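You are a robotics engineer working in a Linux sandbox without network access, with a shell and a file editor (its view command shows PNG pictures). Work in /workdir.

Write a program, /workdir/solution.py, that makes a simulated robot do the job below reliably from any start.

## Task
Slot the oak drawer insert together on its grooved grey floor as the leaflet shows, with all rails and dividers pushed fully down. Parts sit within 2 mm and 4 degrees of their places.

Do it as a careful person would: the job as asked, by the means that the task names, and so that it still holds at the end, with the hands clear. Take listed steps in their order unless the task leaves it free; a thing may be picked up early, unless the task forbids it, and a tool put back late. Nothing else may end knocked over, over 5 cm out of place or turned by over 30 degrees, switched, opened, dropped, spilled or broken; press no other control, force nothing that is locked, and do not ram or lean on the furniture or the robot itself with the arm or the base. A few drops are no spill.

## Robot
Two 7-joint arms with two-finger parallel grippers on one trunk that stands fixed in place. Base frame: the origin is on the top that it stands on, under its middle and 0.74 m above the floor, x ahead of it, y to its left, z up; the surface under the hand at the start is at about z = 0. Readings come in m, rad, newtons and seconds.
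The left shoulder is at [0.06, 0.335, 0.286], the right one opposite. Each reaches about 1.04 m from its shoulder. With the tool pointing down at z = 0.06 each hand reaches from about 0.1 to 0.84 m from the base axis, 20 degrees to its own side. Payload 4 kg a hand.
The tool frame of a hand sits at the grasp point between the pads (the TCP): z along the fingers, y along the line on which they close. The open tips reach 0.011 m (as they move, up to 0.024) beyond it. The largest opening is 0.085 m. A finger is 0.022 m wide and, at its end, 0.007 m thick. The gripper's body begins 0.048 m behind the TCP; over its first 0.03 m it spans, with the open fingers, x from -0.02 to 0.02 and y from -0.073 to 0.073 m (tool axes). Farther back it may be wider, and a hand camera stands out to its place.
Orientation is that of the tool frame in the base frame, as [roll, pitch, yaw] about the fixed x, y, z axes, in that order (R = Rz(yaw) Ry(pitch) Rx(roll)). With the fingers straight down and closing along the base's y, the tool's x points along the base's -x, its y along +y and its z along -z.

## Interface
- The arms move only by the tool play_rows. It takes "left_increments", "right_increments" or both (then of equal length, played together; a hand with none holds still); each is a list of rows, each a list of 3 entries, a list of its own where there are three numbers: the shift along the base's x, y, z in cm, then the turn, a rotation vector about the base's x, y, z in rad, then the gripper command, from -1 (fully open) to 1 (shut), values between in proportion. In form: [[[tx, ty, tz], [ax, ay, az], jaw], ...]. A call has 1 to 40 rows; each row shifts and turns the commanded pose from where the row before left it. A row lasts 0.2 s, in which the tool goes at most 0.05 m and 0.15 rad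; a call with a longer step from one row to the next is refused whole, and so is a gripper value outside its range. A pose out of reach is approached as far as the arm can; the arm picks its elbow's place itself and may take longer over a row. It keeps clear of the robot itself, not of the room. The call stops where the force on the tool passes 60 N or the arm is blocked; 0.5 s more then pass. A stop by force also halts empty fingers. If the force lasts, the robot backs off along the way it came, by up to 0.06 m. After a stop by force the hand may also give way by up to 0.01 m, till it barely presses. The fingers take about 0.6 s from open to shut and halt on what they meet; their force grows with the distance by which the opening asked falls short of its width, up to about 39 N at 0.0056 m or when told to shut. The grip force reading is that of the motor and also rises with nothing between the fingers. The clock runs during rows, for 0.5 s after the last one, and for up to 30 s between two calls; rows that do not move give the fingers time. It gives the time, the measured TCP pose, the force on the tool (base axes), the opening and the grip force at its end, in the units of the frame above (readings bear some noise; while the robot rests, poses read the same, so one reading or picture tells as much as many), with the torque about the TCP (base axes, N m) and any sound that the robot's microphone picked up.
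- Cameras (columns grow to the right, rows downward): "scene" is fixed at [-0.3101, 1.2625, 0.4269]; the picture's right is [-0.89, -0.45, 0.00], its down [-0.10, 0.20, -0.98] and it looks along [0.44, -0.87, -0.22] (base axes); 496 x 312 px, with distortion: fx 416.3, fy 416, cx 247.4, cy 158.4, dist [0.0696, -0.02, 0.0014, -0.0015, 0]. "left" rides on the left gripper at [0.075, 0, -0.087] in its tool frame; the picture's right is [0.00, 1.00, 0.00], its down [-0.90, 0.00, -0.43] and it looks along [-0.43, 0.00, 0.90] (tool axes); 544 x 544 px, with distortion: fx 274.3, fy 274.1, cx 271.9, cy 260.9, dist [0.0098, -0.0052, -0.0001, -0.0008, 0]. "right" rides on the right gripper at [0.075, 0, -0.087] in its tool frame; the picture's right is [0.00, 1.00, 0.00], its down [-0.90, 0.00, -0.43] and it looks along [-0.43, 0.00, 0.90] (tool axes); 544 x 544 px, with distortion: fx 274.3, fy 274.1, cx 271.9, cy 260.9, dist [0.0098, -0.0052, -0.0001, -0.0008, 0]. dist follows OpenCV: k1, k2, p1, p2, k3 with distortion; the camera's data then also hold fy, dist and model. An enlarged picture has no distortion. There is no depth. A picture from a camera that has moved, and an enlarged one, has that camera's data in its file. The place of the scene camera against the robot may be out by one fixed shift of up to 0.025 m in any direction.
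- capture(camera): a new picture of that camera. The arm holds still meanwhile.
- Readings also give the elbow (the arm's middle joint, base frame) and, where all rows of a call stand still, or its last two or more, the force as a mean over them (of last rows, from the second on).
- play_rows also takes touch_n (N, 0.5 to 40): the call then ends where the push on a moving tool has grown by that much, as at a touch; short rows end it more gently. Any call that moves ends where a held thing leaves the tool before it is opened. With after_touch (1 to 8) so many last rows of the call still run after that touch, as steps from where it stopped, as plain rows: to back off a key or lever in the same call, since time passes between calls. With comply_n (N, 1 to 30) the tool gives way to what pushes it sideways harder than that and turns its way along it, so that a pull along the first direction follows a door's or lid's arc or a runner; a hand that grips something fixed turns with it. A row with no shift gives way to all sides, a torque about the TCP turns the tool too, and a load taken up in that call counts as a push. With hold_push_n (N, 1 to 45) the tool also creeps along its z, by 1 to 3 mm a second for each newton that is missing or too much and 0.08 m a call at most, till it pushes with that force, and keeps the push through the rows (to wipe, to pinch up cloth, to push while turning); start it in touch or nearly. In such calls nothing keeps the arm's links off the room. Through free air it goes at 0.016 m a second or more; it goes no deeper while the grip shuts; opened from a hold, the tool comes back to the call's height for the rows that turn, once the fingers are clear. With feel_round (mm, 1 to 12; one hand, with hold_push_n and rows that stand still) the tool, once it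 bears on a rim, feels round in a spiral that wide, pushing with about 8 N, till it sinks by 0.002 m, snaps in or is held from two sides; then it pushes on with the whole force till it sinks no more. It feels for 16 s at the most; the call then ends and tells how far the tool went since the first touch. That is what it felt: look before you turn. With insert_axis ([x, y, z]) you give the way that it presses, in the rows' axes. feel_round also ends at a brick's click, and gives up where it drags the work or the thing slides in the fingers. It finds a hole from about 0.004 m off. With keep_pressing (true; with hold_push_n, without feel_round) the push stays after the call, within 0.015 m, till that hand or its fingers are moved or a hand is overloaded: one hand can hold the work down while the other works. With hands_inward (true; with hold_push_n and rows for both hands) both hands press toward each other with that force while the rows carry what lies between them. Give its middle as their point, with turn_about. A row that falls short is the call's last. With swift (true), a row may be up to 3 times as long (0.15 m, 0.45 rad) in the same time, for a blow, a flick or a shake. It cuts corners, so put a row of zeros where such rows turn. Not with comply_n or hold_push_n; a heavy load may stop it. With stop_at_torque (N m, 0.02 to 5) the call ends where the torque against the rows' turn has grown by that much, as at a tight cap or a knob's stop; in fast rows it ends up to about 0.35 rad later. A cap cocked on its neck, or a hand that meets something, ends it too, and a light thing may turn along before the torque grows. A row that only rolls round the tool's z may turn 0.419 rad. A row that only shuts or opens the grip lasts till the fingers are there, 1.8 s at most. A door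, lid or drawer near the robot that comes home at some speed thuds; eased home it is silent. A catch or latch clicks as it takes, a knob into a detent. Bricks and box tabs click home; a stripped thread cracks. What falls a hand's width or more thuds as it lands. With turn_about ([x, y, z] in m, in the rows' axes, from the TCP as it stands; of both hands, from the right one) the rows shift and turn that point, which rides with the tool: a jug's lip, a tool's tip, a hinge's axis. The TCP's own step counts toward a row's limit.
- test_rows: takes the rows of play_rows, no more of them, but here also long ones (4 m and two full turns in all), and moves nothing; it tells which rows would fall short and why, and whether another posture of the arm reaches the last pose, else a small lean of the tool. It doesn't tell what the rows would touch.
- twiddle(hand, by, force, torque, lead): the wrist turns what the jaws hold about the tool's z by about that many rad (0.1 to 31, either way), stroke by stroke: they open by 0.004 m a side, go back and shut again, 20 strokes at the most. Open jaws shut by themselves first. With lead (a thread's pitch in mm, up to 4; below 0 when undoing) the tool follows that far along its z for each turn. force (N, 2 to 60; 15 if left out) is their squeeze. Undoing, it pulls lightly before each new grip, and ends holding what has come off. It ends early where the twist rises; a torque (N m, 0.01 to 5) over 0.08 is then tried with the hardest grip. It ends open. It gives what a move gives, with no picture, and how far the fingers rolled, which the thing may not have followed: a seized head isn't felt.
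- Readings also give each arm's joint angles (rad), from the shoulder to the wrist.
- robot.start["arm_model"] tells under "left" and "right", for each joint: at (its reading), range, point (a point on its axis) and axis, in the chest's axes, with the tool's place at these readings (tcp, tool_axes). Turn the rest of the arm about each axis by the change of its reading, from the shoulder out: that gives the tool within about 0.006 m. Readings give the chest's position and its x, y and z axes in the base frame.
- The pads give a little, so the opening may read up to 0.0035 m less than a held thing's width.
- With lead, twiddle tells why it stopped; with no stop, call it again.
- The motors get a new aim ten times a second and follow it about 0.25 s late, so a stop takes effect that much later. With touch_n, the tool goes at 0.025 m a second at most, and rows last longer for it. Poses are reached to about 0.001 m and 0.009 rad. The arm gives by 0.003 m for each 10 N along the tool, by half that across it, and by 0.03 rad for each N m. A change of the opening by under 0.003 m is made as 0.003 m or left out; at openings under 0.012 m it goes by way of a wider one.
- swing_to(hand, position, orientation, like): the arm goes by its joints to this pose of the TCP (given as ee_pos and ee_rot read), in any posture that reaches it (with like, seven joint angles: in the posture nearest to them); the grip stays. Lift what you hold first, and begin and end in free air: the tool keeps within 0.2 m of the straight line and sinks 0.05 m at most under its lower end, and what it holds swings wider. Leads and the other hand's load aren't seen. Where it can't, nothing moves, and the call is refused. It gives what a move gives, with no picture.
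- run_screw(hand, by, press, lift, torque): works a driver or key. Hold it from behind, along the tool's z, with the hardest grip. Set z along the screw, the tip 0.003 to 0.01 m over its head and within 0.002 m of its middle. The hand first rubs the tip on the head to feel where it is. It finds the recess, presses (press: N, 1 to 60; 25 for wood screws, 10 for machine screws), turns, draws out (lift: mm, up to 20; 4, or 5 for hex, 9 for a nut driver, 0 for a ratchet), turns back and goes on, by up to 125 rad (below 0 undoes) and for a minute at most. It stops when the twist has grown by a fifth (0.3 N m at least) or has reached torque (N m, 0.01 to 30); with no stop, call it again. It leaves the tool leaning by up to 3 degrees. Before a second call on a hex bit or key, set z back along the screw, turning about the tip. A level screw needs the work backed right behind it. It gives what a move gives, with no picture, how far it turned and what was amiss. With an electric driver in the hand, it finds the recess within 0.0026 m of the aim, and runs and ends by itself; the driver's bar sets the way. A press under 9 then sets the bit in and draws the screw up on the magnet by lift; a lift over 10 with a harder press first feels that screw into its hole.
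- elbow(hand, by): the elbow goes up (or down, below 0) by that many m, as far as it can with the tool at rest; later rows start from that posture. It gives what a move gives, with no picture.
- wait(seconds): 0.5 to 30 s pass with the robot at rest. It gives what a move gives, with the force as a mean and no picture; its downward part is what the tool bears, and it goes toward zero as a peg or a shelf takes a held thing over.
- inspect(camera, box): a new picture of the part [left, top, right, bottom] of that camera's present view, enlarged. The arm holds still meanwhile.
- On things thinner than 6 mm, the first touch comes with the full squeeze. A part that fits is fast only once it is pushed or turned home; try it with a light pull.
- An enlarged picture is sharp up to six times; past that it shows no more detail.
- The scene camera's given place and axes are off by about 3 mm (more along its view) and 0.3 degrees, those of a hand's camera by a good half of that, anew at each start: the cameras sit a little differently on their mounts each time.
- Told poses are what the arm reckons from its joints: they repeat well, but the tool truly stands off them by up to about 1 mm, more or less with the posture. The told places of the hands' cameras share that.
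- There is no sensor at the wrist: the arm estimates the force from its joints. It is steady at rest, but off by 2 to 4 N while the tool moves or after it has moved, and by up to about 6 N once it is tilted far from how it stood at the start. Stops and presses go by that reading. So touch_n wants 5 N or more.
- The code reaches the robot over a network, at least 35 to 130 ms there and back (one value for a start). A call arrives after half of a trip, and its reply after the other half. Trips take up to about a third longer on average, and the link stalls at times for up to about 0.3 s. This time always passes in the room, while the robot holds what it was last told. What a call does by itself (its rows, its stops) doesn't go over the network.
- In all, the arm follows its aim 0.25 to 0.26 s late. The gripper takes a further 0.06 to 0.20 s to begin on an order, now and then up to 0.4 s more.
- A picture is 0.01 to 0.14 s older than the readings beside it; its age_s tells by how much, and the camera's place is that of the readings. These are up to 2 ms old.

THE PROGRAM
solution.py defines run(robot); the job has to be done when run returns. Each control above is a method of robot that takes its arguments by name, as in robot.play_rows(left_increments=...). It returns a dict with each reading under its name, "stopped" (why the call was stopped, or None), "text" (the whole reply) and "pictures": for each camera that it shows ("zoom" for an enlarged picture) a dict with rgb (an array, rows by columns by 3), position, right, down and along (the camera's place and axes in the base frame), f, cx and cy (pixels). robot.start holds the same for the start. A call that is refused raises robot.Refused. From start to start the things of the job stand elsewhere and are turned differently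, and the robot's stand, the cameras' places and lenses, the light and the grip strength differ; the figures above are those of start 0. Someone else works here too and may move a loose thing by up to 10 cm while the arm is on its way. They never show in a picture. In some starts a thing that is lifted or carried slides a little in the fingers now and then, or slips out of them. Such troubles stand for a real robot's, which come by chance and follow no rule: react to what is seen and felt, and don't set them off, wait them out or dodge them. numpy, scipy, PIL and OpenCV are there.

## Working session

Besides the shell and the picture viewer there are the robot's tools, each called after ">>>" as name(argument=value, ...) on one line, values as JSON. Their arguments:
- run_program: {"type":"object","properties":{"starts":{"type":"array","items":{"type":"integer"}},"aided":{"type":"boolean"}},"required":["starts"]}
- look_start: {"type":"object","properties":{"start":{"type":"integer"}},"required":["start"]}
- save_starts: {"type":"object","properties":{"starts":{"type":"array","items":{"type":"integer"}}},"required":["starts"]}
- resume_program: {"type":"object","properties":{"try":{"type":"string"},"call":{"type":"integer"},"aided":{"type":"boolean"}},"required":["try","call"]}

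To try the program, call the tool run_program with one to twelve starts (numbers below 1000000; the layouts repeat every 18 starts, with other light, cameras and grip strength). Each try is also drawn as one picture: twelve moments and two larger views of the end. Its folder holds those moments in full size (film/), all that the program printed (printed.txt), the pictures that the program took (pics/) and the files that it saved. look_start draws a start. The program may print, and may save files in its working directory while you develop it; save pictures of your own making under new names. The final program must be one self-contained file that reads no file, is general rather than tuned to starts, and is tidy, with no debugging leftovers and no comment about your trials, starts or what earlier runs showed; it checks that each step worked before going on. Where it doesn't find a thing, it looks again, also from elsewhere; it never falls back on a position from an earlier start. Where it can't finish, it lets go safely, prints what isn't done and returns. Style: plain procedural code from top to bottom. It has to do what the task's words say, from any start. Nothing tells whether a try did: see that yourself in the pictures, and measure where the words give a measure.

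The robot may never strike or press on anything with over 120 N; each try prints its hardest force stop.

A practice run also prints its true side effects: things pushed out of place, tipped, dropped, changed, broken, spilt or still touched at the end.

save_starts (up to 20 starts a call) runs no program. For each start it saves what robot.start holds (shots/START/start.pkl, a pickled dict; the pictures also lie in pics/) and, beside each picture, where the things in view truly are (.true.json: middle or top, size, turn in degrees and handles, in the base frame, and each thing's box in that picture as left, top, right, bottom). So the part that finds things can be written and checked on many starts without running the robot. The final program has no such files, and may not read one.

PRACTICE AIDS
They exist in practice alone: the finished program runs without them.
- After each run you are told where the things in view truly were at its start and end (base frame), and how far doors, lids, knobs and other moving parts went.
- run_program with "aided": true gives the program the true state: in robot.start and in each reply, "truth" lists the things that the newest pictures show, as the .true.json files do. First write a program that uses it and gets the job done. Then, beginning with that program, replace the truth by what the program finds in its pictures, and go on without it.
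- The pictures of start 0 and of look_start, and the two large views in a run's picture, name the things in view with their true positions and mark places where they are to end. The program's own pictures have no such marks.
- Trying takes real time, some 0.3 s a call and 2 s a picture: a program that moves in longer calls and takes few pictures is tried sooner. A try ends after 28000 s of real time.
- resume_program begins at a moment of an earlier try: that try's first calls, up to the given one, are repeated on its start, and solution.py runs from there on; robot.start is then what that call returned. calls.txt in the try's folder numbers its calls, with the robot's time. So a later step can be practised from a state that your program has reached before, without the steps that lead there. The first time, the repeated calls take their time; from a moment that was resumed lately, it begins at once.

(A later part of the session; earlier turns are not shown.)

```bash
cd /workdir && cat src/55_insert.py src/60_move.py src/65_survey.py
```

```text
# ---------------------------------------------------------------- the insert

# The leaflet's steps. A place is a kind of part and its middle (mm) in the floor's frame.
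STEPS = [[("cross rail", x, 0) for x in GROOVES],
         [("long rail", 0, 30), ("long rail", 0, -30)],
         [("long rail", 0, 90), ("long rail", 0, -90)],
         [("divider", -70, 60), ("divider", -70, -60)],
         [("divider", -20, 0), ("divider", 80, -60)]]
BEARER = {"cross rail": "floor", "long rail": "cross rail", "divider": "long rail"}
ENTRY = {"cross rail": 0.004, "long rail": 0.045, "divider": 0.045}
TURNINGS = {"cross rail": (0, 2), "long rail": (0,), "divider": (0, 2)}
FIRM = np.array([0.0001] * 3 + [0.0005] * 3)
IN_SLOT = np.array([0.0006, 0.0006, 0.0002, 0.004, 0.001, 0.004])
ON_TRIAL = np.array([0.002, 0.002, 0.004, 0.02, 0.03, 0.01])


def place_pose(place):
    """A seated part's pose in the floor's frame: all top edges lie level with each other."""
    kind, x, y = place
    return pose([x / 1000, y / 1000, 0.051 - SHAPES[kind]["half"][2]],
                Z * (0 if kind == "long rail" else np.pi / 2))


def assembly(cell, give=IN_SLOT):
    """The floor and the parts that have been slotted in, each right at its place."""
    floor = dict(cell["floor"], give=FIRM)
    return [floor] + [dict(thing_of(place[0], floor["frame"] @ place_pose(place)), give=give, place=place)
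                      for place in cell["seated"]]


def scenery(cell):
    return (assembly(cell) if cell["floor"] else []) + cell["loose"] + cell["fixed"]


def landmarks(things):
    """Those of the things whose shapes are known exactly."""
    return [thing for thing in things if thing["kind"] in PARTS + ("floor", "cross rack", "long rack")]


def seat_among(group, place):
    """A place's pose as set by the notches of the fitted rails that are to bear the part."""
    nominal, half = group[0]["frame"] @ place_pose(place), SHAPES[place[0]]["half"]
    spans, shifts = [], []
    for rail in group[1:]:
        relative = inverse(place_pose(place)) @ place_pose(rail["place"])
        crossing = np.array([relative[0, 3], 0, half[2]])
        if rail["kind"] == BEARER[place[0]] and abs(crossing[0]) < half[0]:
            spans.append(crossing[0])
            shifts.append(carry(inverse(nominal) @ rail["frame"] @ inverse(relative), crossing) - crossing)
    if len(spans) < 2:
        return nominal
    along, across, _ = np.transpose(shifts)
    yaw, side = np.polyfit(spans, across, 1)
    return nominal @ pose([along.mean(), side, 0], yaw * Z)


def sits_at(floor, part, place):
    """Whether the part lies within 2 mm of the place and is fully down at both ends."""
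    if part["kind"] != place[0]:
        return False
    nominal, half = floor["frame"] @ place_pose(place), part["shape"]["half"]
    ends = np.array([[-half[0], 0, half[2]], [half[0], 0, half[2]]])
    misses = [carry(inverse(nominal @ HALF_TURNS[k]) @ part["frame"], ends) - ends
              for k in TURNINGS[place[0]]]
    return any(np.linalg.norm(miss.mean(0)) < 0.002 and np.abs(miss).max() < 0.0025 for miss in misses)


def share_of(views, things, others):
    """The share of edges that the pictures bear out, over several things."""
    shares, lengths = np.transpose([match(views, thing, things + others) for thing in things])
    return shares @ lengths / lengths.sum()


# ---------------------------------------------------------------- moving and looking

OPEN_GAP = 0.085
CARRY_HEIGHT = 0.1
CAMERA_ON_TOOL = pose([0.075, 0, -0.087],
                      np.array([[0, 1, 0], [-0.9028, 0, -0.43], [-0.43, 0, 0.9028]]).T)
WHOLE_PICTURE = [0, 0, 544, 544]
ABOVE_FINGERS = [92, 0, 452, 360]
PARKS = {"left": pose([0.25, 0.62, 0.35], np.pi * X), "right": pose([0.25, -0.62, 0.35], np.pi * X)}


def require(condition, trouble):
    if not condition:
        raise RuntimeError(trouble)


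def reading(cell, hand, name):
    return np.array(cell["now"][f"{hand}_{name}"])


def tool_pose(cell, hand):
    turn = Rotation.from_euler("xyz", reading(cell, hand, "ee_rot"))
    return pose(reading(cell, hand, "ee_pos"), turn.as_matrix())


def bodies_at(cell, hand, tool):
    """The hand and what it holds, with the tool at a pose."""
    held = [cell["held"][hand]] if hand in cell["held"] else []
    return ([hand_at(tool, reading(cell, hand, "finger_gap").item())]
            + [dict(part, frame=tool @ part["grip"]) for part in held])


def bodies_now(cell, hand):
    return bodies_at(cell, hand, tool_pose(cell, hand))


def rows_through(start, poses, jaw, stride):
    rows = []
    for goal in poses:
        shift, turn = goal[:3, 3] - start[:3, 3], turn_between(start, goal)
        count = int(max(np.linalg.norm(shift) / stride, np.linalg.norm(turn) / 0.14)) + 1
        rows += [[(100 * shift / count).tolist(), (turn / count).tolist(), jaw]] * count
        start = goal
    return rows


def play(cell, hand, rows, **options):
    """Plays rows on one hand until they end or are stopped, and checks that nothing is lost."""
    for first in range(0, len(rows), 40):
        reply = cell["robot"].play_rows(**{hand + "_increments": rows[first:first + 40]}, **options)
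        cell["now"].update(reply)
        if reply["stopped"]:
            note("   stopped", hand, reply["stopped"][:170])  # DEV
            break
    for holder, part in list(cell["held"].items()):
        part["frame"] = tool_pose(cell, holder) @ part["grip"]
        if reading(cell, holder, "finger_gap") < part["width"] - 0.005:
            del cell["held"][holder]
            raise RuntimeError(f"a {part['kind']} slipped out of the fingers")


def move(cell, hand, poses, stride=0.046, **options):
    play(cell, hand, rows_through(tool_pose(cell, hand), poses, cell["jaw"][hand], stride), **options)


def jaw_for(gap):
    return float(np.clip(1 - 2 * gap / OPEN_GAP, -1, 1))


def set_gap(cell, hand, gap):
    cell["jaw"][hand] = jaw_for(gap)
    play(cell, hand, [[[0, 0, 0], [0, 0, 0], cell["jaw"][hand]]] * 3)


def rise(cell, hand, height=CARRY_HEIGHT):
    """Lifts straight up until the hand and its load are all above the height."""
    lift = height - min(outline(body)[:, 2].min() for body in bodies_now(cell, hand))
    if lift > 0.005:
        move(cell, hand, [raised(tool_pose(cell, hand), lift)], stride=0.015)


def room_for(body, things, enough=-1.0):
    """The least distance from a body to the table and the things; gives up below enough."""
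    points = outline(body)
    least = points[:, 2].min()
    low, high = points.min(0) - 0.03, points.max(0) + 0.03
    for thing in things:
        if least < enough:
            break
        corners = carry(thing["frame"], np.array(list(itertools.product(*thing["shape"]["bounds"].T))))
        if (corners.max(0) > low).all() and (corners.min(0) < high).all():
            least = min(least, clearance(body, thing))
    return least


def is_clear(bodies, things, margin=0.012):
    return all(room_for(body, things, margin) >= margin for body in bodies)


def route(cell, hand, goal):
    """Poses on a way to the goal that suits the arm's joints and clears everything, or None."""
    arm, start = cell["arms"][hand], tool_pose(cell, hand)
    joints, present = postures(arm, [start, goal])[0], reading(cell, hand, "joint angles")
    joints[0] = present + wrapped(joints[0] - present)
    dense = chain(arm, np.linspace(joints[0], joints[1], 100))[0]
    effort = np.cumsum([0] + [max(a / 0.04, b / 0.125) for a, b in map(apart, dense, dense[1:])])
    shares = np.linspace(0, 1, int(effort[-1]) + 2)[1:-1]
    plain = dense[np.searchsorted(effort, shares * effort[-1])]
    plain[:, 2, 3] = start[2, 3] + shares * (goal[2, 3] - start[2, 3])
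    arch = np.minimum(1, 4 * np.minimum(shares, 1 - shares))
    things = scenery(cell) + bodies_now(cell, OTHER[hand])
    for ahead, up in ((0, 0), (0, 0.03), (0, 0.08), (-0.05, 0.03), (0.05, 0.03), (-0.05, 0.14),
                      (0.06, 0.14), (-0.12, 0.1), (0, 0.26)):
        path = plain.copy()
        path[:, :3, 3] += np.outer(arch, [ahead, 0, up])
        if all(is_clear(bodies_at(cell, hand, tool), things) for tool in path):
            return list(path) + [goal]
    return None


def is_at(cell, hand, goal, distance=0.006, angle=0.04):
    return np.less(apart(tool_pose(cell, hand), goal), [distance, angle]).all()


def travel(cell, hand, goal):
    """Takes the hand through free air to a pose."""
    if not is_at(cell, hand, goal):
        path = route(cell, hand, goal)
        require(path, f"no free way for the {hand} hand")
        move(cell, hand, path)
        note("   travel", hand, goal[:3, 3], np.round(apart(tool_pose(cell, hand), goal), 4), reading(cell, hand, "joint angles"))  # DEV
        require(is_at(cell, hand, goal), f"the {hand} hand did not get where it should")


def park(cell, hand):
    travel(cell, hand, PARKS[hand])


def look(cell, hand, box=WHOLE_PICTURE):
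    picture = cell["robot"].inspect(camera=hand, box=box)["pictures"]["zoom"]
    view = make_view(picture, hand, cell["mounts"][hand])
    view["told"] = view["frame"]
    own, other = bodies_now(cell, hand)[0], bodies_now(cell, OTHER[hand])[0]
    without_camera = dict(own["shape"], boxes=own["shape"]["boxes"][:-2])
    view["blocks"] = [dict(own, shape=without_camera), other]
    return view


def as_told(view):
    """Turns poses fitted to a view into those that the arm which took it has to go to."""
    return view["told"] @ inverse(view["frame"])


def camera_stand(eye, target, bearing):
    """The tool pose that shows the target in the part of the picture above the fingers."""
    along = unit(np.array(target, float) - eye)
    right = unit(np.cross(along, [np.cos(bearing), np.sin(bearing), 0]))
    camera = pose(eye, np.array([right, np.cross(along, right), along]).T)
    return camera @ pose(turn=-0.38 * X) @ inverse(CAMERA_ON_TOOL)


# ---------------------------------------------------------------- surveying the table

# For each hand: where its camera stands, what it looks at, and how it is turned.
SURVEY = {
    "right": [((0.46, 0.02), (0.30, 0.04), 0.6), ((0.46, -0.11), (0.38, -0.22), 0.0),
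              ((0.22, -0.08), (0.24, -0.16), 1.2), ((0.24, -0.44), (0.27, -0.27), -0.3),
              ((0.49, -0.44), (0.41, -0.29), -1.2), ((0.40, -0.26), (0.42, -0.27), 0.0)],
    "left": [((0.24, 0.14), (0.30, 0.08), -1.2), ((0.50, 0.24), (0.38, 0.38), 0.0),
             ((0.26, 0.30), (0.36, 0.40), -0.5), ((0.26, 0.58), (0.38, 0.45), 0.3),
             ((0.49, 0.54), (0.42, 0.45), 1.2), ((0.40, 0.42), (0.40, 0.42), 0.0)]}
SURVEY_SHIFTS = [(0, 0), (0.03, 0.05), (0.02, -0.05)]
TRUNK = thing_of("trunk", np.eye(4))


def look_from(cell, hand, stands):
    """A picture from the first of the stands that the hand can get to, as a list of one or none."""
    for stand, room in zip(stands, postures(cell["arms"][hand], stands)[1]):
        if room > 0.05 and is_clear(bodies_at(cell, hand, stand), scenery(cell)) and route(cell, hand, stand):
            travel(cell, hand, stand)
            return [look(cell, hand, ABOVE_FINGERS)]
    note("   no stand", hand)  # DEV
    return []


def survey_views(cell):
    shifts = np.roll(SURVEY_SHIFTS, -cell["surveys"], 0)
    cell["surveys"] += 1
    views = []
    for hand, stands in SURVEY.items():
        park(cell, OTHER[hand])
        for eye, target, bearing in stands:
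            views += look_from(cell, hand, [camera_stand([*eye + shift, 0.46], [*target, 0.02], bearing)
                                            for shift in shifts])
    return views


def find_floor(cell, views):
    """Finds the floor where it was last seen or else anywhere, with the parts that it bears."""
    before = cell["floor"]
    if before:
        fit(views, [before], assembly(cell)[1:], (3, 2, 1))
        if match(views, before, assembly(cell)[1:])[0] > 0.6:
            return
    floor = find_fixture(views, "floor", [])
    require(floor, "the floor is not in sight")
    if cell["seated"] and floor["frame"][:3, 0] @ before["frame"][:3, 0] < 0:
        floor["frame"] = floor["frame"] @ HALF_TURNS[2]
    cell["floor"] = floor


def find_fixtures(cell, views):
    """Finds the racks and the leaflet, and learns from them how the cameras sit on the hands."""
    group, racks = assembly(cell), []
    group[0]["give"] = LEVEL
    for kind in ("cross rack", "long rack"):
        racks += filter(None, [find_fixture(views, kind, group + racks)])
    reaches = (3, 2, 1.5, 1) if cell["seated"] else (8, 8, 6, 6, 4, 4, 3, 2, 1.5, 1)
    fit(views, group + racks, (), reaches, VIEW_GIVE, cell["mounts"])
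    cell["floor"], cell["fixed"] = group[0], [TRUNK] + racks
    leaflet = find_fixture(views, "leaflet", group + racks)
    if leaflet:
        upright = leaflet["frame"] @ pose(turn=LEAFLET_LEAN * X)
        cell["fixed"] += [leaflet, thing_of("stand", leaflet["frame"]), thing_of("wall", upright)]
    return len(racks) == 2 and bool(leaflet)


def find_loose(cell, views):
    """Finds the parts that are not slotted in; tells whether all of them are accounted for."""
    group = assembly(cell)
    for part in group[1:]:
        share, length = match(views, part, group)
        if share < 0.4 and length > 0.1:
            del cell["seated"][part["place"]]
    places = [place for step in STEPS for place in step if place not in cell["seated"]]
    wanted = {kind: count for kind in PARTS if (count := sum(p[0] == kind for p in places))}
    known = assembly(cell) + cell["fixed"]
    found = find_parts(views, wanted, known)
    fit(views, found + landmarks(known), known, (2, 1.5, 1), VIEW_GIVE, cell["mounts"])
    cell["loose"] = found
    for part, place in itertools.product(found, places):
        if sits_at(cell["floor"], part, place):
            cell["loose"], cell["seated"][place] = without(cell["loose"], part), False
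    for thing in scenery(cell):  # DEV
        note(show(thing), np.round(match(views, thing, scenery(cell)), 2))  # DEV
    return len(found) == len(places)


def survey(cell):
    """Finds everything anew, with a second round of pictures if something is missing."""
    views = []
    for _ in range(2):
        views += survey_views(cell)
        find_floor(cell, views)
        if all([find_fixtures(cell, views), find_loose(cell, views)]):
            break


def check_seats(cell, hand):
    """Measures the newly slotted parts from three sides; one that is not down is loose again."""
    park(cell, OTHER[hand])
    middle, views = cell["floor"]["frame"][:3, 3], []
    for side in (-1.6, 0, 1.6):
        eyes = [middle + [0.17 * np.cos(side + turn), 0.17 * np.sin(side + turn), 0.33]
                for turn in (0, -0.5, 0.5)]
        stands = np.array([camera_stand(eye, middle, bearing)
                           for eye in eyes for bearing in (0, -0.8, 0.8)])
        views += look_from(cell, hand, stands[np.argsort(arm_cost(cell, hand, stands), kind="stable")])
    require(len(views) > 1, "the insert could not be looked at")
    others = cell["loose"] + cell["fixed"]
    group = assembly(cell)
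    fit(views, group, others, (4, 3, 2), AIM_GIVE)
    for part in group[1:]:
        part["give"] = ON_TRIAL
    fit(views, group, others, (4, 3, 2, 1.5, 1, 1), VIEW_GIVE)
    require(match(views, group[0], group + others)[0] > 0.5, "the floor has been moved")
    for part in group[1:]:
        place = part["place"]
        share = match(views, part, group + others)[0]
        note("   seat", place, diff(part["frame"], group[0]["frame"] @ place_pose(place)), round(share, 2), sits_at(group[0], part, place))  # DEV
        if share < 0.45:
            del cell["seated"][place]
            raise RuntimeError(f"a {part['kind']} is not at its place")
        if sits_at(group[0], part, place):
            cell["seated"][place] = True
        elif not cell["seated"][place]:
            del cell["seated"][place]
            cell["loose"].append(thing_of(part["kind"], part["frame"]))
```

```bash
cd /workdir && cat src/70_plan.py src/80_work.py src/90_run.py
```

```text
# ---------------------------------------------------------------- choosing grasps

# Where along a part (mm) the fingers find solid wood, the best spot first.
GRIP_SPOTS = {"cross rail": (0, -60, 60), "long rail": (7, -45, 57, -100, 103), "divider": (0, -8, 8)}
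DEPTH_COSTS = {"face": {0.02: 0, 0.012: 0.3, 0.005: 1.0, 0.004: 1.6}, "edge": {0.0095: 0, 0.007: 0.6}}
LEAN_COSTS = {0: 0, 0.25: 0.25, -0.25: 0.25, 0.5: 0.7, -0.5: 0.7}
HANDOVER_COST = 3.0
HOVER = 0.09


@functools.cache
def grasps(kind):
    """Ways to hold a part, as tool poses in its frame. Only those from its top can slot it in."""
    half, sites = SHAPES[kind]["half"], []
    for side, x in itertools.product((1, -1), np.array(GRIP_SPOTS[kind]) / 1000):
        sites.append(("face", [x, 0, side * half[2]], -side * Z, Y, 0.012, abs(x)))
        sites.append(("edge", [x, side * 0.006, 0], -side * Y, Z, 2 * half[2],
                      0.15 if kind == "divider" else abs(x)))
    for side in (1, -1) if kind == "divider" else ():
        sites.append(("edge", [0, side * 0.006, -0.007], -side * Y, X, 0.0468, 0))
        sites.append(("edge", [0, side * 0.006, 0.012], -side * Y, X, 0.072, 0.05))
        sites.append(("face", [side * 0.0234, 0, -0.008], -side * X, Y, 0.012, 0.05))
    found = []
    for style, entry, way, closing, width, lever in sites:
        for depth, lean, sign in itertools.product(DEPTH_COSTS[style], LEAN_COSTS, (1, -1)):
            axes = np.array([np.cross(sign * closing, way), sign * closing, way]).T
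            tips = pose(entry + way * (depth - 0.011 * abs(np.sin(lean))), axes) @ pose(turn=lean * Y)
            found.append({"tool": backed(tips, tip_of(width)), "width": width, "depth": depth,
                          "top": way[2] < 0,
                          "cost": DEPTH_COSTS[style][depth] + LEAN_COSTS[lean] + 4 * lever + 120 * lever ** 2})
    return found


def cheapest(options, further_cost):
    """The option of least cost; the dear further cost is worked out only while it can matter."""
    best, least = None, np.inf
    for option in sorted(options, key=lambda option: option["cost"]):
        if option["cost"] >= least:
            break
        option["cost"] += further_cost(option)
        if option["cost"] < least:
            best, least = option, option["cost"]
    return best


def arm_cost(cell, hand, tools):
    """How awkward tool poses are for the arm; those that were tried before count as worse."""
    room = postures(cell["arms"][hand], tools)[1]
    cost = np.where(room > 0.04, 0.15 / np.clip(room + 0.05, 0.01, 0.45) - 1 / 3, np.inf)
    for tried in cell["tried"][hand]:
        cost += 1.5 * ((np.linalg.norm(tools[:, :3, 3] - tried[:3, 3], axis=1) < 0.025)
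                       & (np.abs(tools[:, :3, :3] - tried[:3, :3]).max((1, 2)) < 0.15))
    return cost


def room_cost(option, part, things):
    """How cramped the hand is at a grasp. Enters the opening that leaves it the most room."""
    tool, width, room = option["tool"], option["width"], 0.0012
    if not is_clear([hand_at(tool, width)], things, room):
        return np.inf
    for margin in (0.007, 0.004, 0.0025):
        gap = min(width + 2 * margin, OPEN_GAP)
        found = room_for(hand_at(tool, gap), things + [part], room) if margin > room else 0
        if found > room:
            room, option["opening"] = found, gap
    if "opening" not in option or not is_clear([hand_at(backed(tool, HOVER), option["opening"])], things):
        return np.inf
    return 0.003 / room - 0.003 / 0.007


def choose_slot(cell, hand, held_at, places):
    """The best place for a part that the hand holds at this tool pose (part's frame), or None."""
    options = [{"place": place, "turning": HALF_TURNS[k], "width": 0.012,
                "frame": cell["floor"]["frame"] @ place_pose(place) @ HALF_TURNS[k]}
               for place in places for k in TURNINGS[place[0]]]
    tools = np.array([option["frame"] @ held_at for option in options])
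    costs = np.maximum(arm_cost(cell, hand, tools), arm_cost(cell, hand, raised(tools, HOVER)))
    for option, tool, cost in zip(options, tools, costs):
        option.update(tool=tool, cost=cost if tool[2, 2] < -0.75 else np.inf)
    things = scenery(cell)
    return cheapest(options, lambda o: room_cost(o, thing_of(o["place"][0], o["frame"]), things))


def grasp_options(cell, hand, part, usable):
    tools = part["frame"] @ np.array([grasp["tool"] for grasp in usable])
    costs = np.maximum(arm_cost(cell, hand, tools), arm_cost(cell, hand, backed(tools, HOVER)))
    return [dict(grasp, hand=hand, part=part, held_at=grasp["tool"], tool=tool,
                 cost=cost + grasp["cost"] + HANDOVER_COST * (not grasp["top"]))
            for grasp, tool, cost in zip(usable, tools, costs)]


def grasp_cost(cell, things, places, slots, option):
    """What it costs to get the fingers round the part and to slot it in from that hold."""
    part, hand = option["part"], option["hand"]
    cost = room_cost(option, part, without(things, part))
    if cost < np.inf and option["top"] and part["kind"] == places[0][0]:
        key = (hand, option["held_at"].tobytes())
        if key not in slots:
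            slots[key] = choose_slot(cell, hand, option["held_at"], places)
        cost += slots[key]["cost"] if slots[key] else 3 * HANDOVER_COST
    return cost


def choose_pick(cell, parts, places):
    """The easiest of the parts to take from the table, with the hand and grasp for it, or None."""
    things, options = scenery(cell), []
    for part in parts:
        usable = [grasp for grasp in grasps(part["kind"]) if (part["frame"] @ grasp["tool"])[2, 2] < -0.75]
        lifted = dict(part, frame=raised(part["frame"], 0.015))
        pinned = any(overlap(lifted, other) for other in without(cell["loose"], part))
        for hand in HANDS if usable and not pinned else ():
            options += grasp_options(cell, hand, part, usable)
    return cheapest(options, functools.partial(grasp_cost, cell, things, places, {}))


def choose_taking(cell, giver, tool, places):
    """The other hand's best grasp on the part that the giver holds at a tool pose, or None."""
    giving, part = bodies_at(cell, giver, tool)
    usable = [grasp for grasp in grasps(part["kind"]) if grasp["top"] and grasp["depth"] > 0.01]
    options = [option for option in grasp_options(cell, OTHER[giver], part, usable) if option["cost"] < 3]
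    best = cheapest(options, functools.partial(grasp_cost, cell, scenery(cell) + [giving], places, {}))
    return best if best and best["cost"] < 3 * HANDOVER_COST else None


def choose_meeting(cell, giver, places):
    """A tool pose for the giver at which its part offers the top edge to the other hand, or None."""
    part, toward = cell["held"][giver], 1 if giver == "left" else -1
    frames = np.array([pose([x, y, 0.22], yaw * Z) @ pose(turn=toward * roll * X) @ pose(turn=spin * np.pi / 2 * Z)
                       for x in (0.33, 0.4) for y in (-0.15, 0, 0.15, 0.3) for yaw in (0, -0.5, 0.5)
                       for roll in (0.5, 0.8, 1.1, 1.5) for spin in range(4)])
    tools = frames @ inverse(part["grip"])
    takings = [frames @ backed(HALF_TURNS[k], 0.03) for k in (1, 3)]
    costs = (arm_cost(cell, giver, tools) + np.min([arm_cost(cell, OTHER[giver], t) for t in takings], 0)
             + np.abs(tools[:, 2, 2] - takings[0][:, 2, 2]) + np.abs(frames[:, 1, 3] - part["frame"][1, 3]))
    order = [k for k in np.argsort(costs) if costs[k] < np.inf]
    free = (tools[k] for k in order if is_clear(bodies_at(cell, giver, tools[k]), scenery(cell), 0.03))
    return next((tool for tool in itertools.islice(free, 5) if choose_taking(cell, giver, tool, places)), None)


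def choose_spot(cell, hand):
    """A free spot on the table where the held part can be set down as it is held, or None."""
    part = cell["held"][hand]
    up = max((Y, -Y, Z, -Z), key=lambda axis: -(part["grip"][:3, :3] @ axis)[2])
    resting = pose(Z * abs(up @ part["shape"]["half"]), np.array([X, np.cross(up, X), up]))
    frames = np.array([pose([x, y, 0], yaw * Z) @ resting for x in np.arange(0.15, 0.6, 0.04)
                       for y in np.arange(-0.6, 0.7, 0.04) for yaw in np.arange(4) * np.pi / 2])
    middle = np.mean([thing["frame"][1, 3] for thing in cell["fixed"][1:] + [cell["floor"]]])
    reach = np.abs(frames[:, 1, :3]) @ part["shape"]["half"]
    frames = frames[np.abs(frames[:, 1, 3] - middle) + reach < 0.53]
    tools = frames @ inverse(part["grip"])
    costs = arm_cost(cell, hand, tools) + np.linalg.norm(frames[:, :2, 3] - part["frame"][:2, 3], axis=1)
    options = [{"frame": frame, "tool": tool, "cost": cost, "width": part["width"]}
               for frame, tool, cost in zip(frames, tools, costs)]
    return cheapest(options, functools.partial(spot_cost, part, scenery(cell)))


def spot_cost(part, things, option):
    lying = dict(part, frame=option["frame"])
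    room = 0.05
    for thing in things:
        room = min(room, clearance(lying, thing))
        if room < 0.008:
            return np.inf
    return 0.03 / room - 0.6 + room_cost(option, lying, things)


# ---------------------------------------------------------------- handling the parts

AIM_GIVE = np.array([0.003] * 3 + [0.01] * 3)
AT_REST = np.array([0.001, 0.001, 0.0005, 0.003, 0.003, 0.01])
SLIDES = np.array([pose([x, 0, z], pitch * Y) for x in np.arange(-0.024, 0.0241, 0.0015)
                   for z in np.arange(-0.01, 0.0161, 0.002) for pitch in np.arange(-0.35, 0.36, 0.05)])
SEARCH = [(0, 0), (0, 0), (0.6, 0.6), (-0.6, -0.6), (0.6, -0.6), (-0.6, 0.6), (1.3, 0), (-1.3, 0)]
STRIDE = 0.003


def sight_part(cell, hand, part):
    """Looks at a part from close by, and gives its pose as this arm has to reckon with it."""
    view = look(cell, hand)
    near = [dict(thing, give=VIEW_GIVE) for thing in landmarks(without(scenery(cell), part))]
    seen = dict(part, give=AT_REST)
    fit([view], [seen] + near, (), (6, 4, 3, 2, 1.5, 1), 2 * VIEW_GIVE)
    share = match([view], seen, near)[0]
    note("   sight", diff(as_told(view) @ seen["frame"], part["frame"]), round(share, 2), [(t["kind"][0], *np.round(match([view], t, near + [seen]), 2).tolist()) for t in near if match([view], t, near + [seen])[1] > 0.05])  # DEV
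    require(share > 0.5, f"a {part['kind']} is not where it was")
    return as_told(view) @ seen["frame"]


def sight_grip(cell, hand, view):
    """Measures how the held part sits in the fingers, where it may have slid."""
    part, tool = cell["held"][hand], tool_pose(cell, hand)
    axes = np.abs(part["grip"][:3, :3].T)
    seen = dict(part, give=np.r_[axes @ [0.002, 0.001, 0.001], axes @ [0.002, 0.008, 0.004]])
    fit([view], [seen], (), (5, 4, 3, 2, 1.5, 1))
    if match([view], seen)[0] < 0.7:
        frames = tool @ SLIDES @ part["grip"]
        likely = frames[np.argsort(-support([view], part["shape"]["fine"], frames))[:6]]
        seen["give"] = 3 * seen["give"]
        best_of([view], seen, (), [seen["frame"], *likely], (3, 2, 1.5, 1))
    note("   grip", diff(seen["frame"], part["frame"]), np.round(match([view], seen), 2))  # DEV
    require(match([view], seen)[0] > 0.45, f"a {part['kind']} sits askew in the fingers")
    part.update(frame=seen["frame"], grip=inverse(tool) @ seen["frame"])


def sight_seat(cell, hand, slot):
    """Looks past the held part at the insert, and gives the tool pose that seats the part."""
    part, view = cell["held"][hand], look(cell, hand)
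    sight_grip(cell, hand, view)
    group, others = assembly(cell), cell["loose"] + cell["fixed"] + [part]
    fit([view], group, others, (8, 6, 4, 3, 2, 1.5, 1, 1), AIM_GIVE)
    note("   floor", diff(as_told(view) @ group[0]["frame"], cell["floor"]["frame"]), round(share_of([view], group, others), 2), "seat", diff(seat_among(group, slot["place"]), group[0]["frame"] @ place_pose(slot["place"])))  # DEV
    require(share_of([view], group, others) > 0.5, "the floor has been moved")
    cell["floor"]["frame"] = levelled(as_told(view) @ group[0]["frame"], 0.006)
    return as_told(view) @ seat_among(group, slot["place"]) @ slot["turning"] @ inverse(part["grip"])


def let_go(cell, hand, opening):
    cell["held"].pop(hand, None)
    set_gap(cell, hand, opening)
    move(cell, hand, [backed(tool_pose(cell, hand), 0.07)], stride=0.015)
    rise(cell, hand)


def take(cell, pick):
    """Closes a hand on a part, after two looks at it on the way in."""
    hand, part, goal = pick["hand"], pick["part"], pick["tool"]
    note("== take", hand, show(part), "cost", round(pick["cost"], 2), "at", pick["held_at"][:3, 3], "way", pick["held_at"][:3, 2], "depth", pick["depth"], "opening", pick["opening"])  # DEV
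    cell["tried"][hand].append(goal)
    cell["jaw"][hand] = jaw_for(pick["opening"])
    travel(cell, hand, backed(goal, HOVER))
    for distance in (0.02, 0.008):
        goal = sight_part(cell, hand, part) @ pick["held_at"]
        move(cell, hand, [backed(goal, pick["depth"] + distance)], touch_n=8)
    move(cell, hand, [backed(goal, pick["depth"] + 0.003), goal], touch_n=8)
    note("   at grasp", diff(tool_pose(cell, hand), goal), reading(cell, hand, "contact_force"))  # DEV
    arrived = is_at(cell, hand, goal, 0.003)
    if arrived:
        set_gap(cell, hand, 0)
    note("   closed", reading(cell, hand, "finger_gap"), reading(cell, hand, "grip_force"), reading(cell, hand, "contact_force"))  # DEV
    if not arrived or abs(reading(cell, hand, "finger_gap") - pick["width"] + 0.001) > 0.003:
        let_go(cell, hand, pick["opening"])
        raise RuntimeError(f"the {hand} hand did not get hold of a {part['kind']}")
    miss = (inverse(tool_pose(cell, hand)) @ goal)[:3, 3] * [1, 0, 1]
    cell["loose"] = without(cell["loose"], part)
    cell["held"][hand] = dict(part, grip=pose(miss) @ inverse(pick["held_at"]), width=pick["width"])


def hand_over(cell, giver, places):
    """Passes the held part to the other hand, which takes it by its top edge."""
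    meeting = choose_meeting(cell, giver, places)
    require(meeting is not None, "the hands cannot pass the part to each other")
    note("== meeting", meeting[:3, 3], meeting[:3, 2])  # DEV
    cell["tried"][giver].append(meeting)
    travel(cell, giver, meeting)
    sight_grip(cell, giver, look(cell, giver))
    pick = choose_taking(cell, giver, tool_pose(cell, giver), places)
    require(pick, "the other hand finds no hold on the part")
    take(cell, pick)
    let_go(cell, giver, cell["held"][giver]["width"] + 0.014)
    park(cell, giver)


def bear_down(cell, hand, seat, press):
    """Lowers the tool in short steps, steering toward the seat, until the arm has given way by
    press; then eases off. Gives the height above the seat at which it came to bear."""
    lag, height = 0.0, tool_pose(cell, hand)[2, 3] - seat[2, 3]
    while lag < press and height > -0.006:
        move(cell, hand, [raised(seat, height - STRIDE)])
        before, height = height, tool_pose(cell, hand)[2, 3] - seat[2, 3]
        lag = max(lag + STRIDE - (before - height), 0)
        note("      down", diff(tool_pose(cell, hand), seat), round(lag * 1000, 1), reading(cell, hand, "contact_force"))  # DEV
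    move(cell, hand, [raised(tool_pose(cell, hand), lag)])
    return height


def slot_in(cell, hand, slot):
    """Lowers the held part into its place and presses it home; where it catches, aims anew."""
    part = cell["held"][hand]
    note("== slot", hand, slot["place"], round(slot["cost"], 2), slot["opening"])  # DEV
    cell["tried"][hand].append(slot["tool"])
    travel(cell, hand, raised(slot["tool"], HOVER))
    slot = dict(slot, tool=sight_seat(cell, hand, slot))
    require(room_cost(slot, dict(part, frame=slot["frame"]), scenery(cell)) < np.inf,
            f"a {part['kind']} has slid too far in the fingers")
    move(cell, hand, [raised(slot["tool"], ENTRY[part["kind"]] + 0.012)], stride=0.015)
    for attempt, offset in enumerate(SEARCH):
        seat = pose(slot["frame"][:3, :2] @ offset / 1000) @ sight_seat(cell, hand, slot)
        height = bear_down(cell, hand, seat, 0.006 + 0.0007 * attempt)
        if height < 0.0018:
            height = tool_pose(cell, hand)[2, 3] - sight_seat(cell, hand, slot)[2, 3]
        note("   attempt", attempt, "height", round(1000 * height, 1))  # DEV
        if height < 0.0025:
            cell["seated"][slot["place"]] = False
            let_go(cell, hand, slot["opening"])
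            return
        move(cell, hand, [raised(tool_pose(cell, hand), 0.007)], stride=STRIDE)
    raise RuntimeError(f"a {part['kind']} does not go in")


def put_aside(cell, hand):
    """Sets the held part down on a free spot of the table."""
    part, spot = cell["held"][hand], choose_spot(cell, hand)
    require(spot, f"no free spot for a {part['kind']}")
    note("== aside", hand, show(dict(part, frame=spot["frame"])), round(spot["cost"], 2))  # DEV
    cell["tried"][hand].append(spot["tool"])
    travel(cell, hand, raised(spot["tool"], CARRY_HEIGHT))
    move(cell, hand, [raised(spot["tool"], -0.004)], touch_n=7)
    cell["loose"].append(thing_of(part["kind"], part["frame"]))
    let_go(cell, hand, spot["opening"])


# ---------------------------------------------------------------- the job

def lies_on_insert(cell, part):
    points = carry(inverse(cell["floor"]["frame"]), outline(part))
    return (np.abs(points[:, :2]) < cell["floor"]["shape"]["half"][:2] - 0.001).all(1).any()


def fill_place(cell, places):
    """Fills one of the places, or first clears a stray part off the insert. Gives the hand used."""
    kind = places[0][0]
    strays = [part for part in cell["loose"] if lies_on_insert(cell, part)]
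    pick = (choose_pick(cell, strays, places)
            or choose_pick(cell, [part for part in cell["loose"] if part["kind"] == kind], places))
    require(pick, f"no {kind} is in sight and within reach")
    hand = pick["hand"]
    park(cell, OTHER[hand])
    take(cell, pick)
    rise(cell, hand)
    sight_grip(cell, hand, look(cell, hand))
    if pick["part"]["kind"] != kind or (len(strays) > 1 and lies_on_insert(cell, pick["part"])):
        put_aside(cell, hand)
        return hand
    slot = choose_slot(cell, hand, inverse(cell["held"][hand]["grip"]), places)
    if not slot:
        hand_over(cell, hand, places)
        hand = OTHER[hand]
        slot = choose_slot(cell, hand, inverse(cell["held"][hand]["grip"]), places)
        require(slot, f"no way to slot in a {kind} as it is held")
    slot_in(cell, hand, slot)
    return hand


def free_hands(cell):
    """Gets both hands into free air with nothing in them."""
    for hand in HANDS:
        rise(cell, hand)
    for hand in HANDS:
        if hand in cell["held"]:
            if OTHER[hand] not in cell["held"]:
                park(cell, OTHER[hand])
            put_aside(cell, hand)


def run(robot):
    # "seated" tells for each place that has been filled whether it has been checked since.
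    cell = {"robot": robot, "now": dict(robot.start), "floor": None, "fixed": [TRUNK], "loose": [],
            "seated": {}, "held": {}, "surveys": 0, "jaw": dict.fromkeys(HANDS, -1.0),
            "arms": {hand: read_arm(robot.start, hand) for hand in HANDS},
            "mounts": {hand: np.eye(4) for hand in HANDS}, "tried": {hand: [] for hand in HANDS}}
    for hand in HANDS:
        rise(cell, hand, 0.36)
    surveyed = False
    for _ in range(36):
        try:
            if not surveyed:
                free_hands(cell)
                survey(cell)
                surveyed = True
            step = next((step for step in STEPS if not all(map(cell["seated"].get, step))), None)
            if step is None:
                break
            places = [place for place in step if place not in cell["seated"]]
            if places:
                hand = fill_place(cell, places)
            else:
                check_seats(cell, hand)
        except (RuntimeError, robot.Refused) as trouble:
            print(f"Trouble: {trouble}.")
            note("!! TROUBLE", trouble)  # DEV
            surveyed = False
            cell["troubles"] = cell.get("troubles", 0) + 1  # DEV
            if cell["troubles"] > 3:  # DEV
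                break  # DEV
    for hand in HANDS:
        park(cell, hand)
    undone = [place for step in STEPS for place in step if not cell["seated"].get(place)]
    print(f"Not done: {undone}." if undone else "All rails and dividers are slotted in.")
```

```bash
cd /workdir && cat dev/build.py dev/devhead.py dev/devtail.py dev/lib.py dev/mock.py dev/lg.sh
```

```text
import sys,glob
src=sorted(glob.glob('/workdir/src/*.py')); T=[open(f).read() for f in src]
if len(sys.argv)>1 and sys.argv[1]=='final':
    out=''.join(l for l in ''.join(T).splitlines(True) if not l.rstrip().endswith('# DEV'))
else:
    out=T[0]+open('/workdir/dev/devhead.py').read()+''.join(T[1:])+''.join(open(f).read() for f in sys.argv[1:])+open('/workdir/dev/devtail.py').read()
open('/workdir/solution.py','w').write(out); compile(out,'s','exec'); print(len(out.splitlines()),'lines')

import pickle, time, traceback
np.set_printoptions(precision=4,suppress=True,linewidth=200)
LOG={'file':None}
def note(*a):
    print(*a,file=LOG['file'],flush=True)
def show(t):
    F=t['frame']; return f"{t['kind']:10s} {(F[:3,3]*1000).round(1)} yaw {np.degrees(np.arctan2(F[1,0],F[0,0])):.2f} tilt {np.degrees(np.arccos(np.clip(F[2,2],-1,1))):.2f}"
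def diff(A,B):
    D=inverse(B)@A; return f"{(D[:3,3]*1000).round(2)} mm {(turn_between(np.eye(4),D)*1000).round(1)} mrad"
class Recorder:
    def __init__(s,robot): s.robot=robot; s.start=robot.start; s.Refused=robot.Refused; s.calls=[]; s.n=0
    def __getattr__(s,name):
        def call(**k):
            s.n+=1
            try: r=getattr(s.robot,name)(**k)
            except s.Refused as e: s.calls.append((name,k,str(e))); note('   REFUSED',name,e); raise
            s.calls.append((name,k,dict(r,pictures={c:{a:b for a,b in p.items() if a!='rgb'} for c,p in r.get('pictures',{}).items()})))
            if name=='inspect': note('   [picture',s.n,k['camera'],']')
            return r
        return call

real_run=run
def run(robot):
    LOG['file']=open('log.txt','w'); rec=Recorder(robot); t=time.process_time()
    try: real_run(rec)
    except Exception: note(traceback.format_exc()); print(traceback.format_exc()[-600:])
    note('cpu',time.process_time()-t)
    pickle.dump({'start':robot.start,'calls':rec.calls},open('calls.pkl','wb'))
import glob,pickle,os,time
_T=[open(f).read() for f in sorted(glob.glob('/workdir/src/*.py'))]; _src=_T[0]+open('/workdir/dev/devhead.py').read()+''.join(_T[1:])
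exec(compile(_src,'/tmp/all.py','exec')); open('/tmp/all.py','w').write(_src)
np.set_printoptions(precision=3,suppress=True,linewidth=170)
NAMES={'grooved insert floor':'floor','cross rail':'cross rail','long rail':'long rail','short dark divider':'divider','long rail board':'long rack','cross rail board':'cross rack'}
def draw(view,things,scale=1,others=None):
    im=np.clip(view['image']*(150/np.percentile(view['image'],90)*1.3),0,255).astype(np.uint8)
    im=np.ascontiguousarray(cv2.resize(im,None,fx=scale,fy=scale,interpolation=cv2.INTER_CUBIC))
    for t in things:
        e=t['shape']['fine']; i=seen_edges(view,t,things if others is None else others)
        if not len(i): continue
        rel=inverse(view['frame'])@t['frame']; h=e['along'][i]*e['length'][i,None]*0.25
        a=(pixels(view,carry(rel,e['point'][i]-h))+.5)*scale-.5; b=(pixels(view,carry(rel,e['point'][i]+h))+.5)*scale-.5
        m=measure_edges(view,t,i,1.2); g=m['clear']*np.exp(-.5*(m['offset']/1.2)**2)
        for p,q,k in zip(a,b,g): cv2.line(im,tuple(np.int32(p*16).tolist()),tuple(np.int32(q*16).tolist()),(0,255,0) if k>.4 else (255,0,60),1,cv2.LINE_AA,4)
    return im
def sheet(ims,cols,path,size=None):
    ims=[cv2.resize(i,(size,size),interpolation=cv2.INTER_AREA) if size else i for i in ims]
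    while len(ims)%cols: ims.append(ims[0]*0)
    cv2.imwrite(path,np.vstack([np.hstack(ims[i:i+cols]) for i in range(0,len(ims),cols)])[...,::-1])
def survey_of(s):
    d=pickle.load(open(sorted(glob.glob(f'/workdir/runs/*_start{s}/survey.pkl'))[-1],'rb'))
    views=[make_view(x['pictures']['zoom'],x['hand'],np.eye(4)) for x in d['shots']]
    T={}
    for x in d['shots']:
        for t in x['truth']: T[(t['name'],tuple(np.round(t['centre'],2)))]=t
    return d,views,list(T.values())

class Done(Exception): pass
class Replay:
    class Refused(Exception): pass
    def __init__(s,folder,upto=10**9):
        d=pickle.load(open(folder+'/calls.pkl','rb')); s.start=d['start']; s.calls=d['calls']; s.n=0; s.folder=folder; s.pics=sorted(glob.glob(folder+'/pics/*_zoom.png')); s.upto=upto
    def __getattr__(s,name):
        def call(**k):
            if s.n>=min(len(s.calls),s.upto): raise Done()
            n,k0,r=s.calls[s.n]; s.n+=1
            if n!=name: raise Done(f'diverged at {s.n}: {n} vs {name}')
            if isinstance(r,str): raise s.Refused(r)
            for c,p in r.get('pictures',{}).items(): p['rgb']=cv2.imread(s.pics.pop(0))[...,::-1]
            if name=='inspect': note('   [picture',s.n,k['camera'],']')
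            return r
        return call
"""kinematic dry run of the planner"""
exec(open('/workdir/dev/lib.py').read())
import sys
LOG['file']=open('/tmp/mock.log','w')
def set_pose(cell,hand,T):
    cell['now'][hand+'_ee_pos']=T[:3,3]; cell['now'][hand+'_ee_rot']=Rotation.from_matrix(T[:3,:3]).as_euler('xyz')
    j=postures(cell['arms'][hand],[T])[0][0]; cell['now'][hand+'_joint angles']=j
    if hand in cell['held']: cell['held'][hand]['frame']=T@cell['held'][hand]['grip']
def move(cell,hand,poses,stride=0,**o):
    if len(poses)>2:
        r=postures(cell['arms'][hand],poses)[1].min()
        if r<0.0: print('      !! path out of reach',hand,round(r,3),poses[-1][:3,3])
    set_pose(cell,hand,poses[-1]); cell['now'][hand+'_finger_gap']=max(OPEN_GAP*(1-cell['jaw'][hand])/2,cell['held'][hand]['width'] if hand in cell['held'] else 0)
W={}
def set_gap(cell,hand,gap): cell['jaw'][hand]=jaw_for(gap); cell['now'][hand+'_finger_gap']=gap or W['w']
def look(*a): return None
def sight_grip(*a): pass
def sight_part(cell,hand,part): return part['frame']
def sight_seat(cell,hand,slot): return slot['frame']@inverse(cell['held'][hand]['grip'])
def bear_down(cell,hand,seat,press): set_pose(cell,hand,seat); return 0
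otake=take
def take(cell,pick):
    W['w']=pick['width']; h=pick['held_at']; lean=np.degrees(np.arccos(np.abs(h[:3,2]).max()))
    W['t'].append(f"{pick['hand'][0]}:{'top' if pick['top'] else 'w%d'%(pick['width']*1000)} x{h[0,3]*1000:.0f} d{pick['depth']*1000:.0f} l{lean:.0f} m{(pick['opening']-pick['width'])*500:.0f} c{pick['cost']:.1f}")
    otake(cell,pick)
def cell_of(s):
    st=pickle.load(open(f'/workdir/shots/{s}/start.pkl','rb')); T=[thing_of(k,f) for k,f in pickle.load(open(f'/workdir/dev/layout{s}.pkl','rb'))]
    cell={'now':dict(st),'floor':T[0],'fixed':[t for t in T[1:] if t['kind'] not in PARTS],'loose':[t for t in T if t['kind'] in PARTS],'seated':{},'held':{},'jaw':dict.fromkeys(HANDS,-1.0),
      'arms':{h:read_arm(st,h) for h in HANDS},'tried':{h:[] for h in HANDS}}
    for h in HANDS: set_pose(cell,h,PARKS[h])
    return cell
if __name__=='__main__':
  for s in map(int,sys.argv[1:]):
    cell=cell_of(s); t0=time.time(); out=[]
    try:
        for step in STEPS:
            while True:
                places=[p for p in step if p not in cell['seated']]
                if not places: break
                t1=time.time(); W['t']=[]; fill_place(cell,places)
                txt=' -> '.join(W['t'])
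                if len(W['t'])>1 or float(txt.split('c')[-1])>1.0 or time.time()-t1>6: print('   ',places[0][0],txt,'%.0fs'%(time.time()-t1))
    except RuntimeError as e: print('   FAIL',e,W['t'])
    print('start',s,'%.0fs'%(time.time()-t0),flush=True)
#!/bin/bash
# lg.sh folder : condensed log
grep -v "      down\|picture\|^cross r\|^long r\|^divider\|^floor\|^trunk\|^leaflet\|^stand\|^wall\|^tried" runs/$1/log.txt | sed 's/np.float64//g; s/  */ /g' | cut -c1-${2:-200}
```

```bash
cd /workdir && dev/lg.sh runs/010_start3 200 | grep -v travel | head -150
```

```text
grep: runs/runs/010_start3/log.txt: No such file or directory
```

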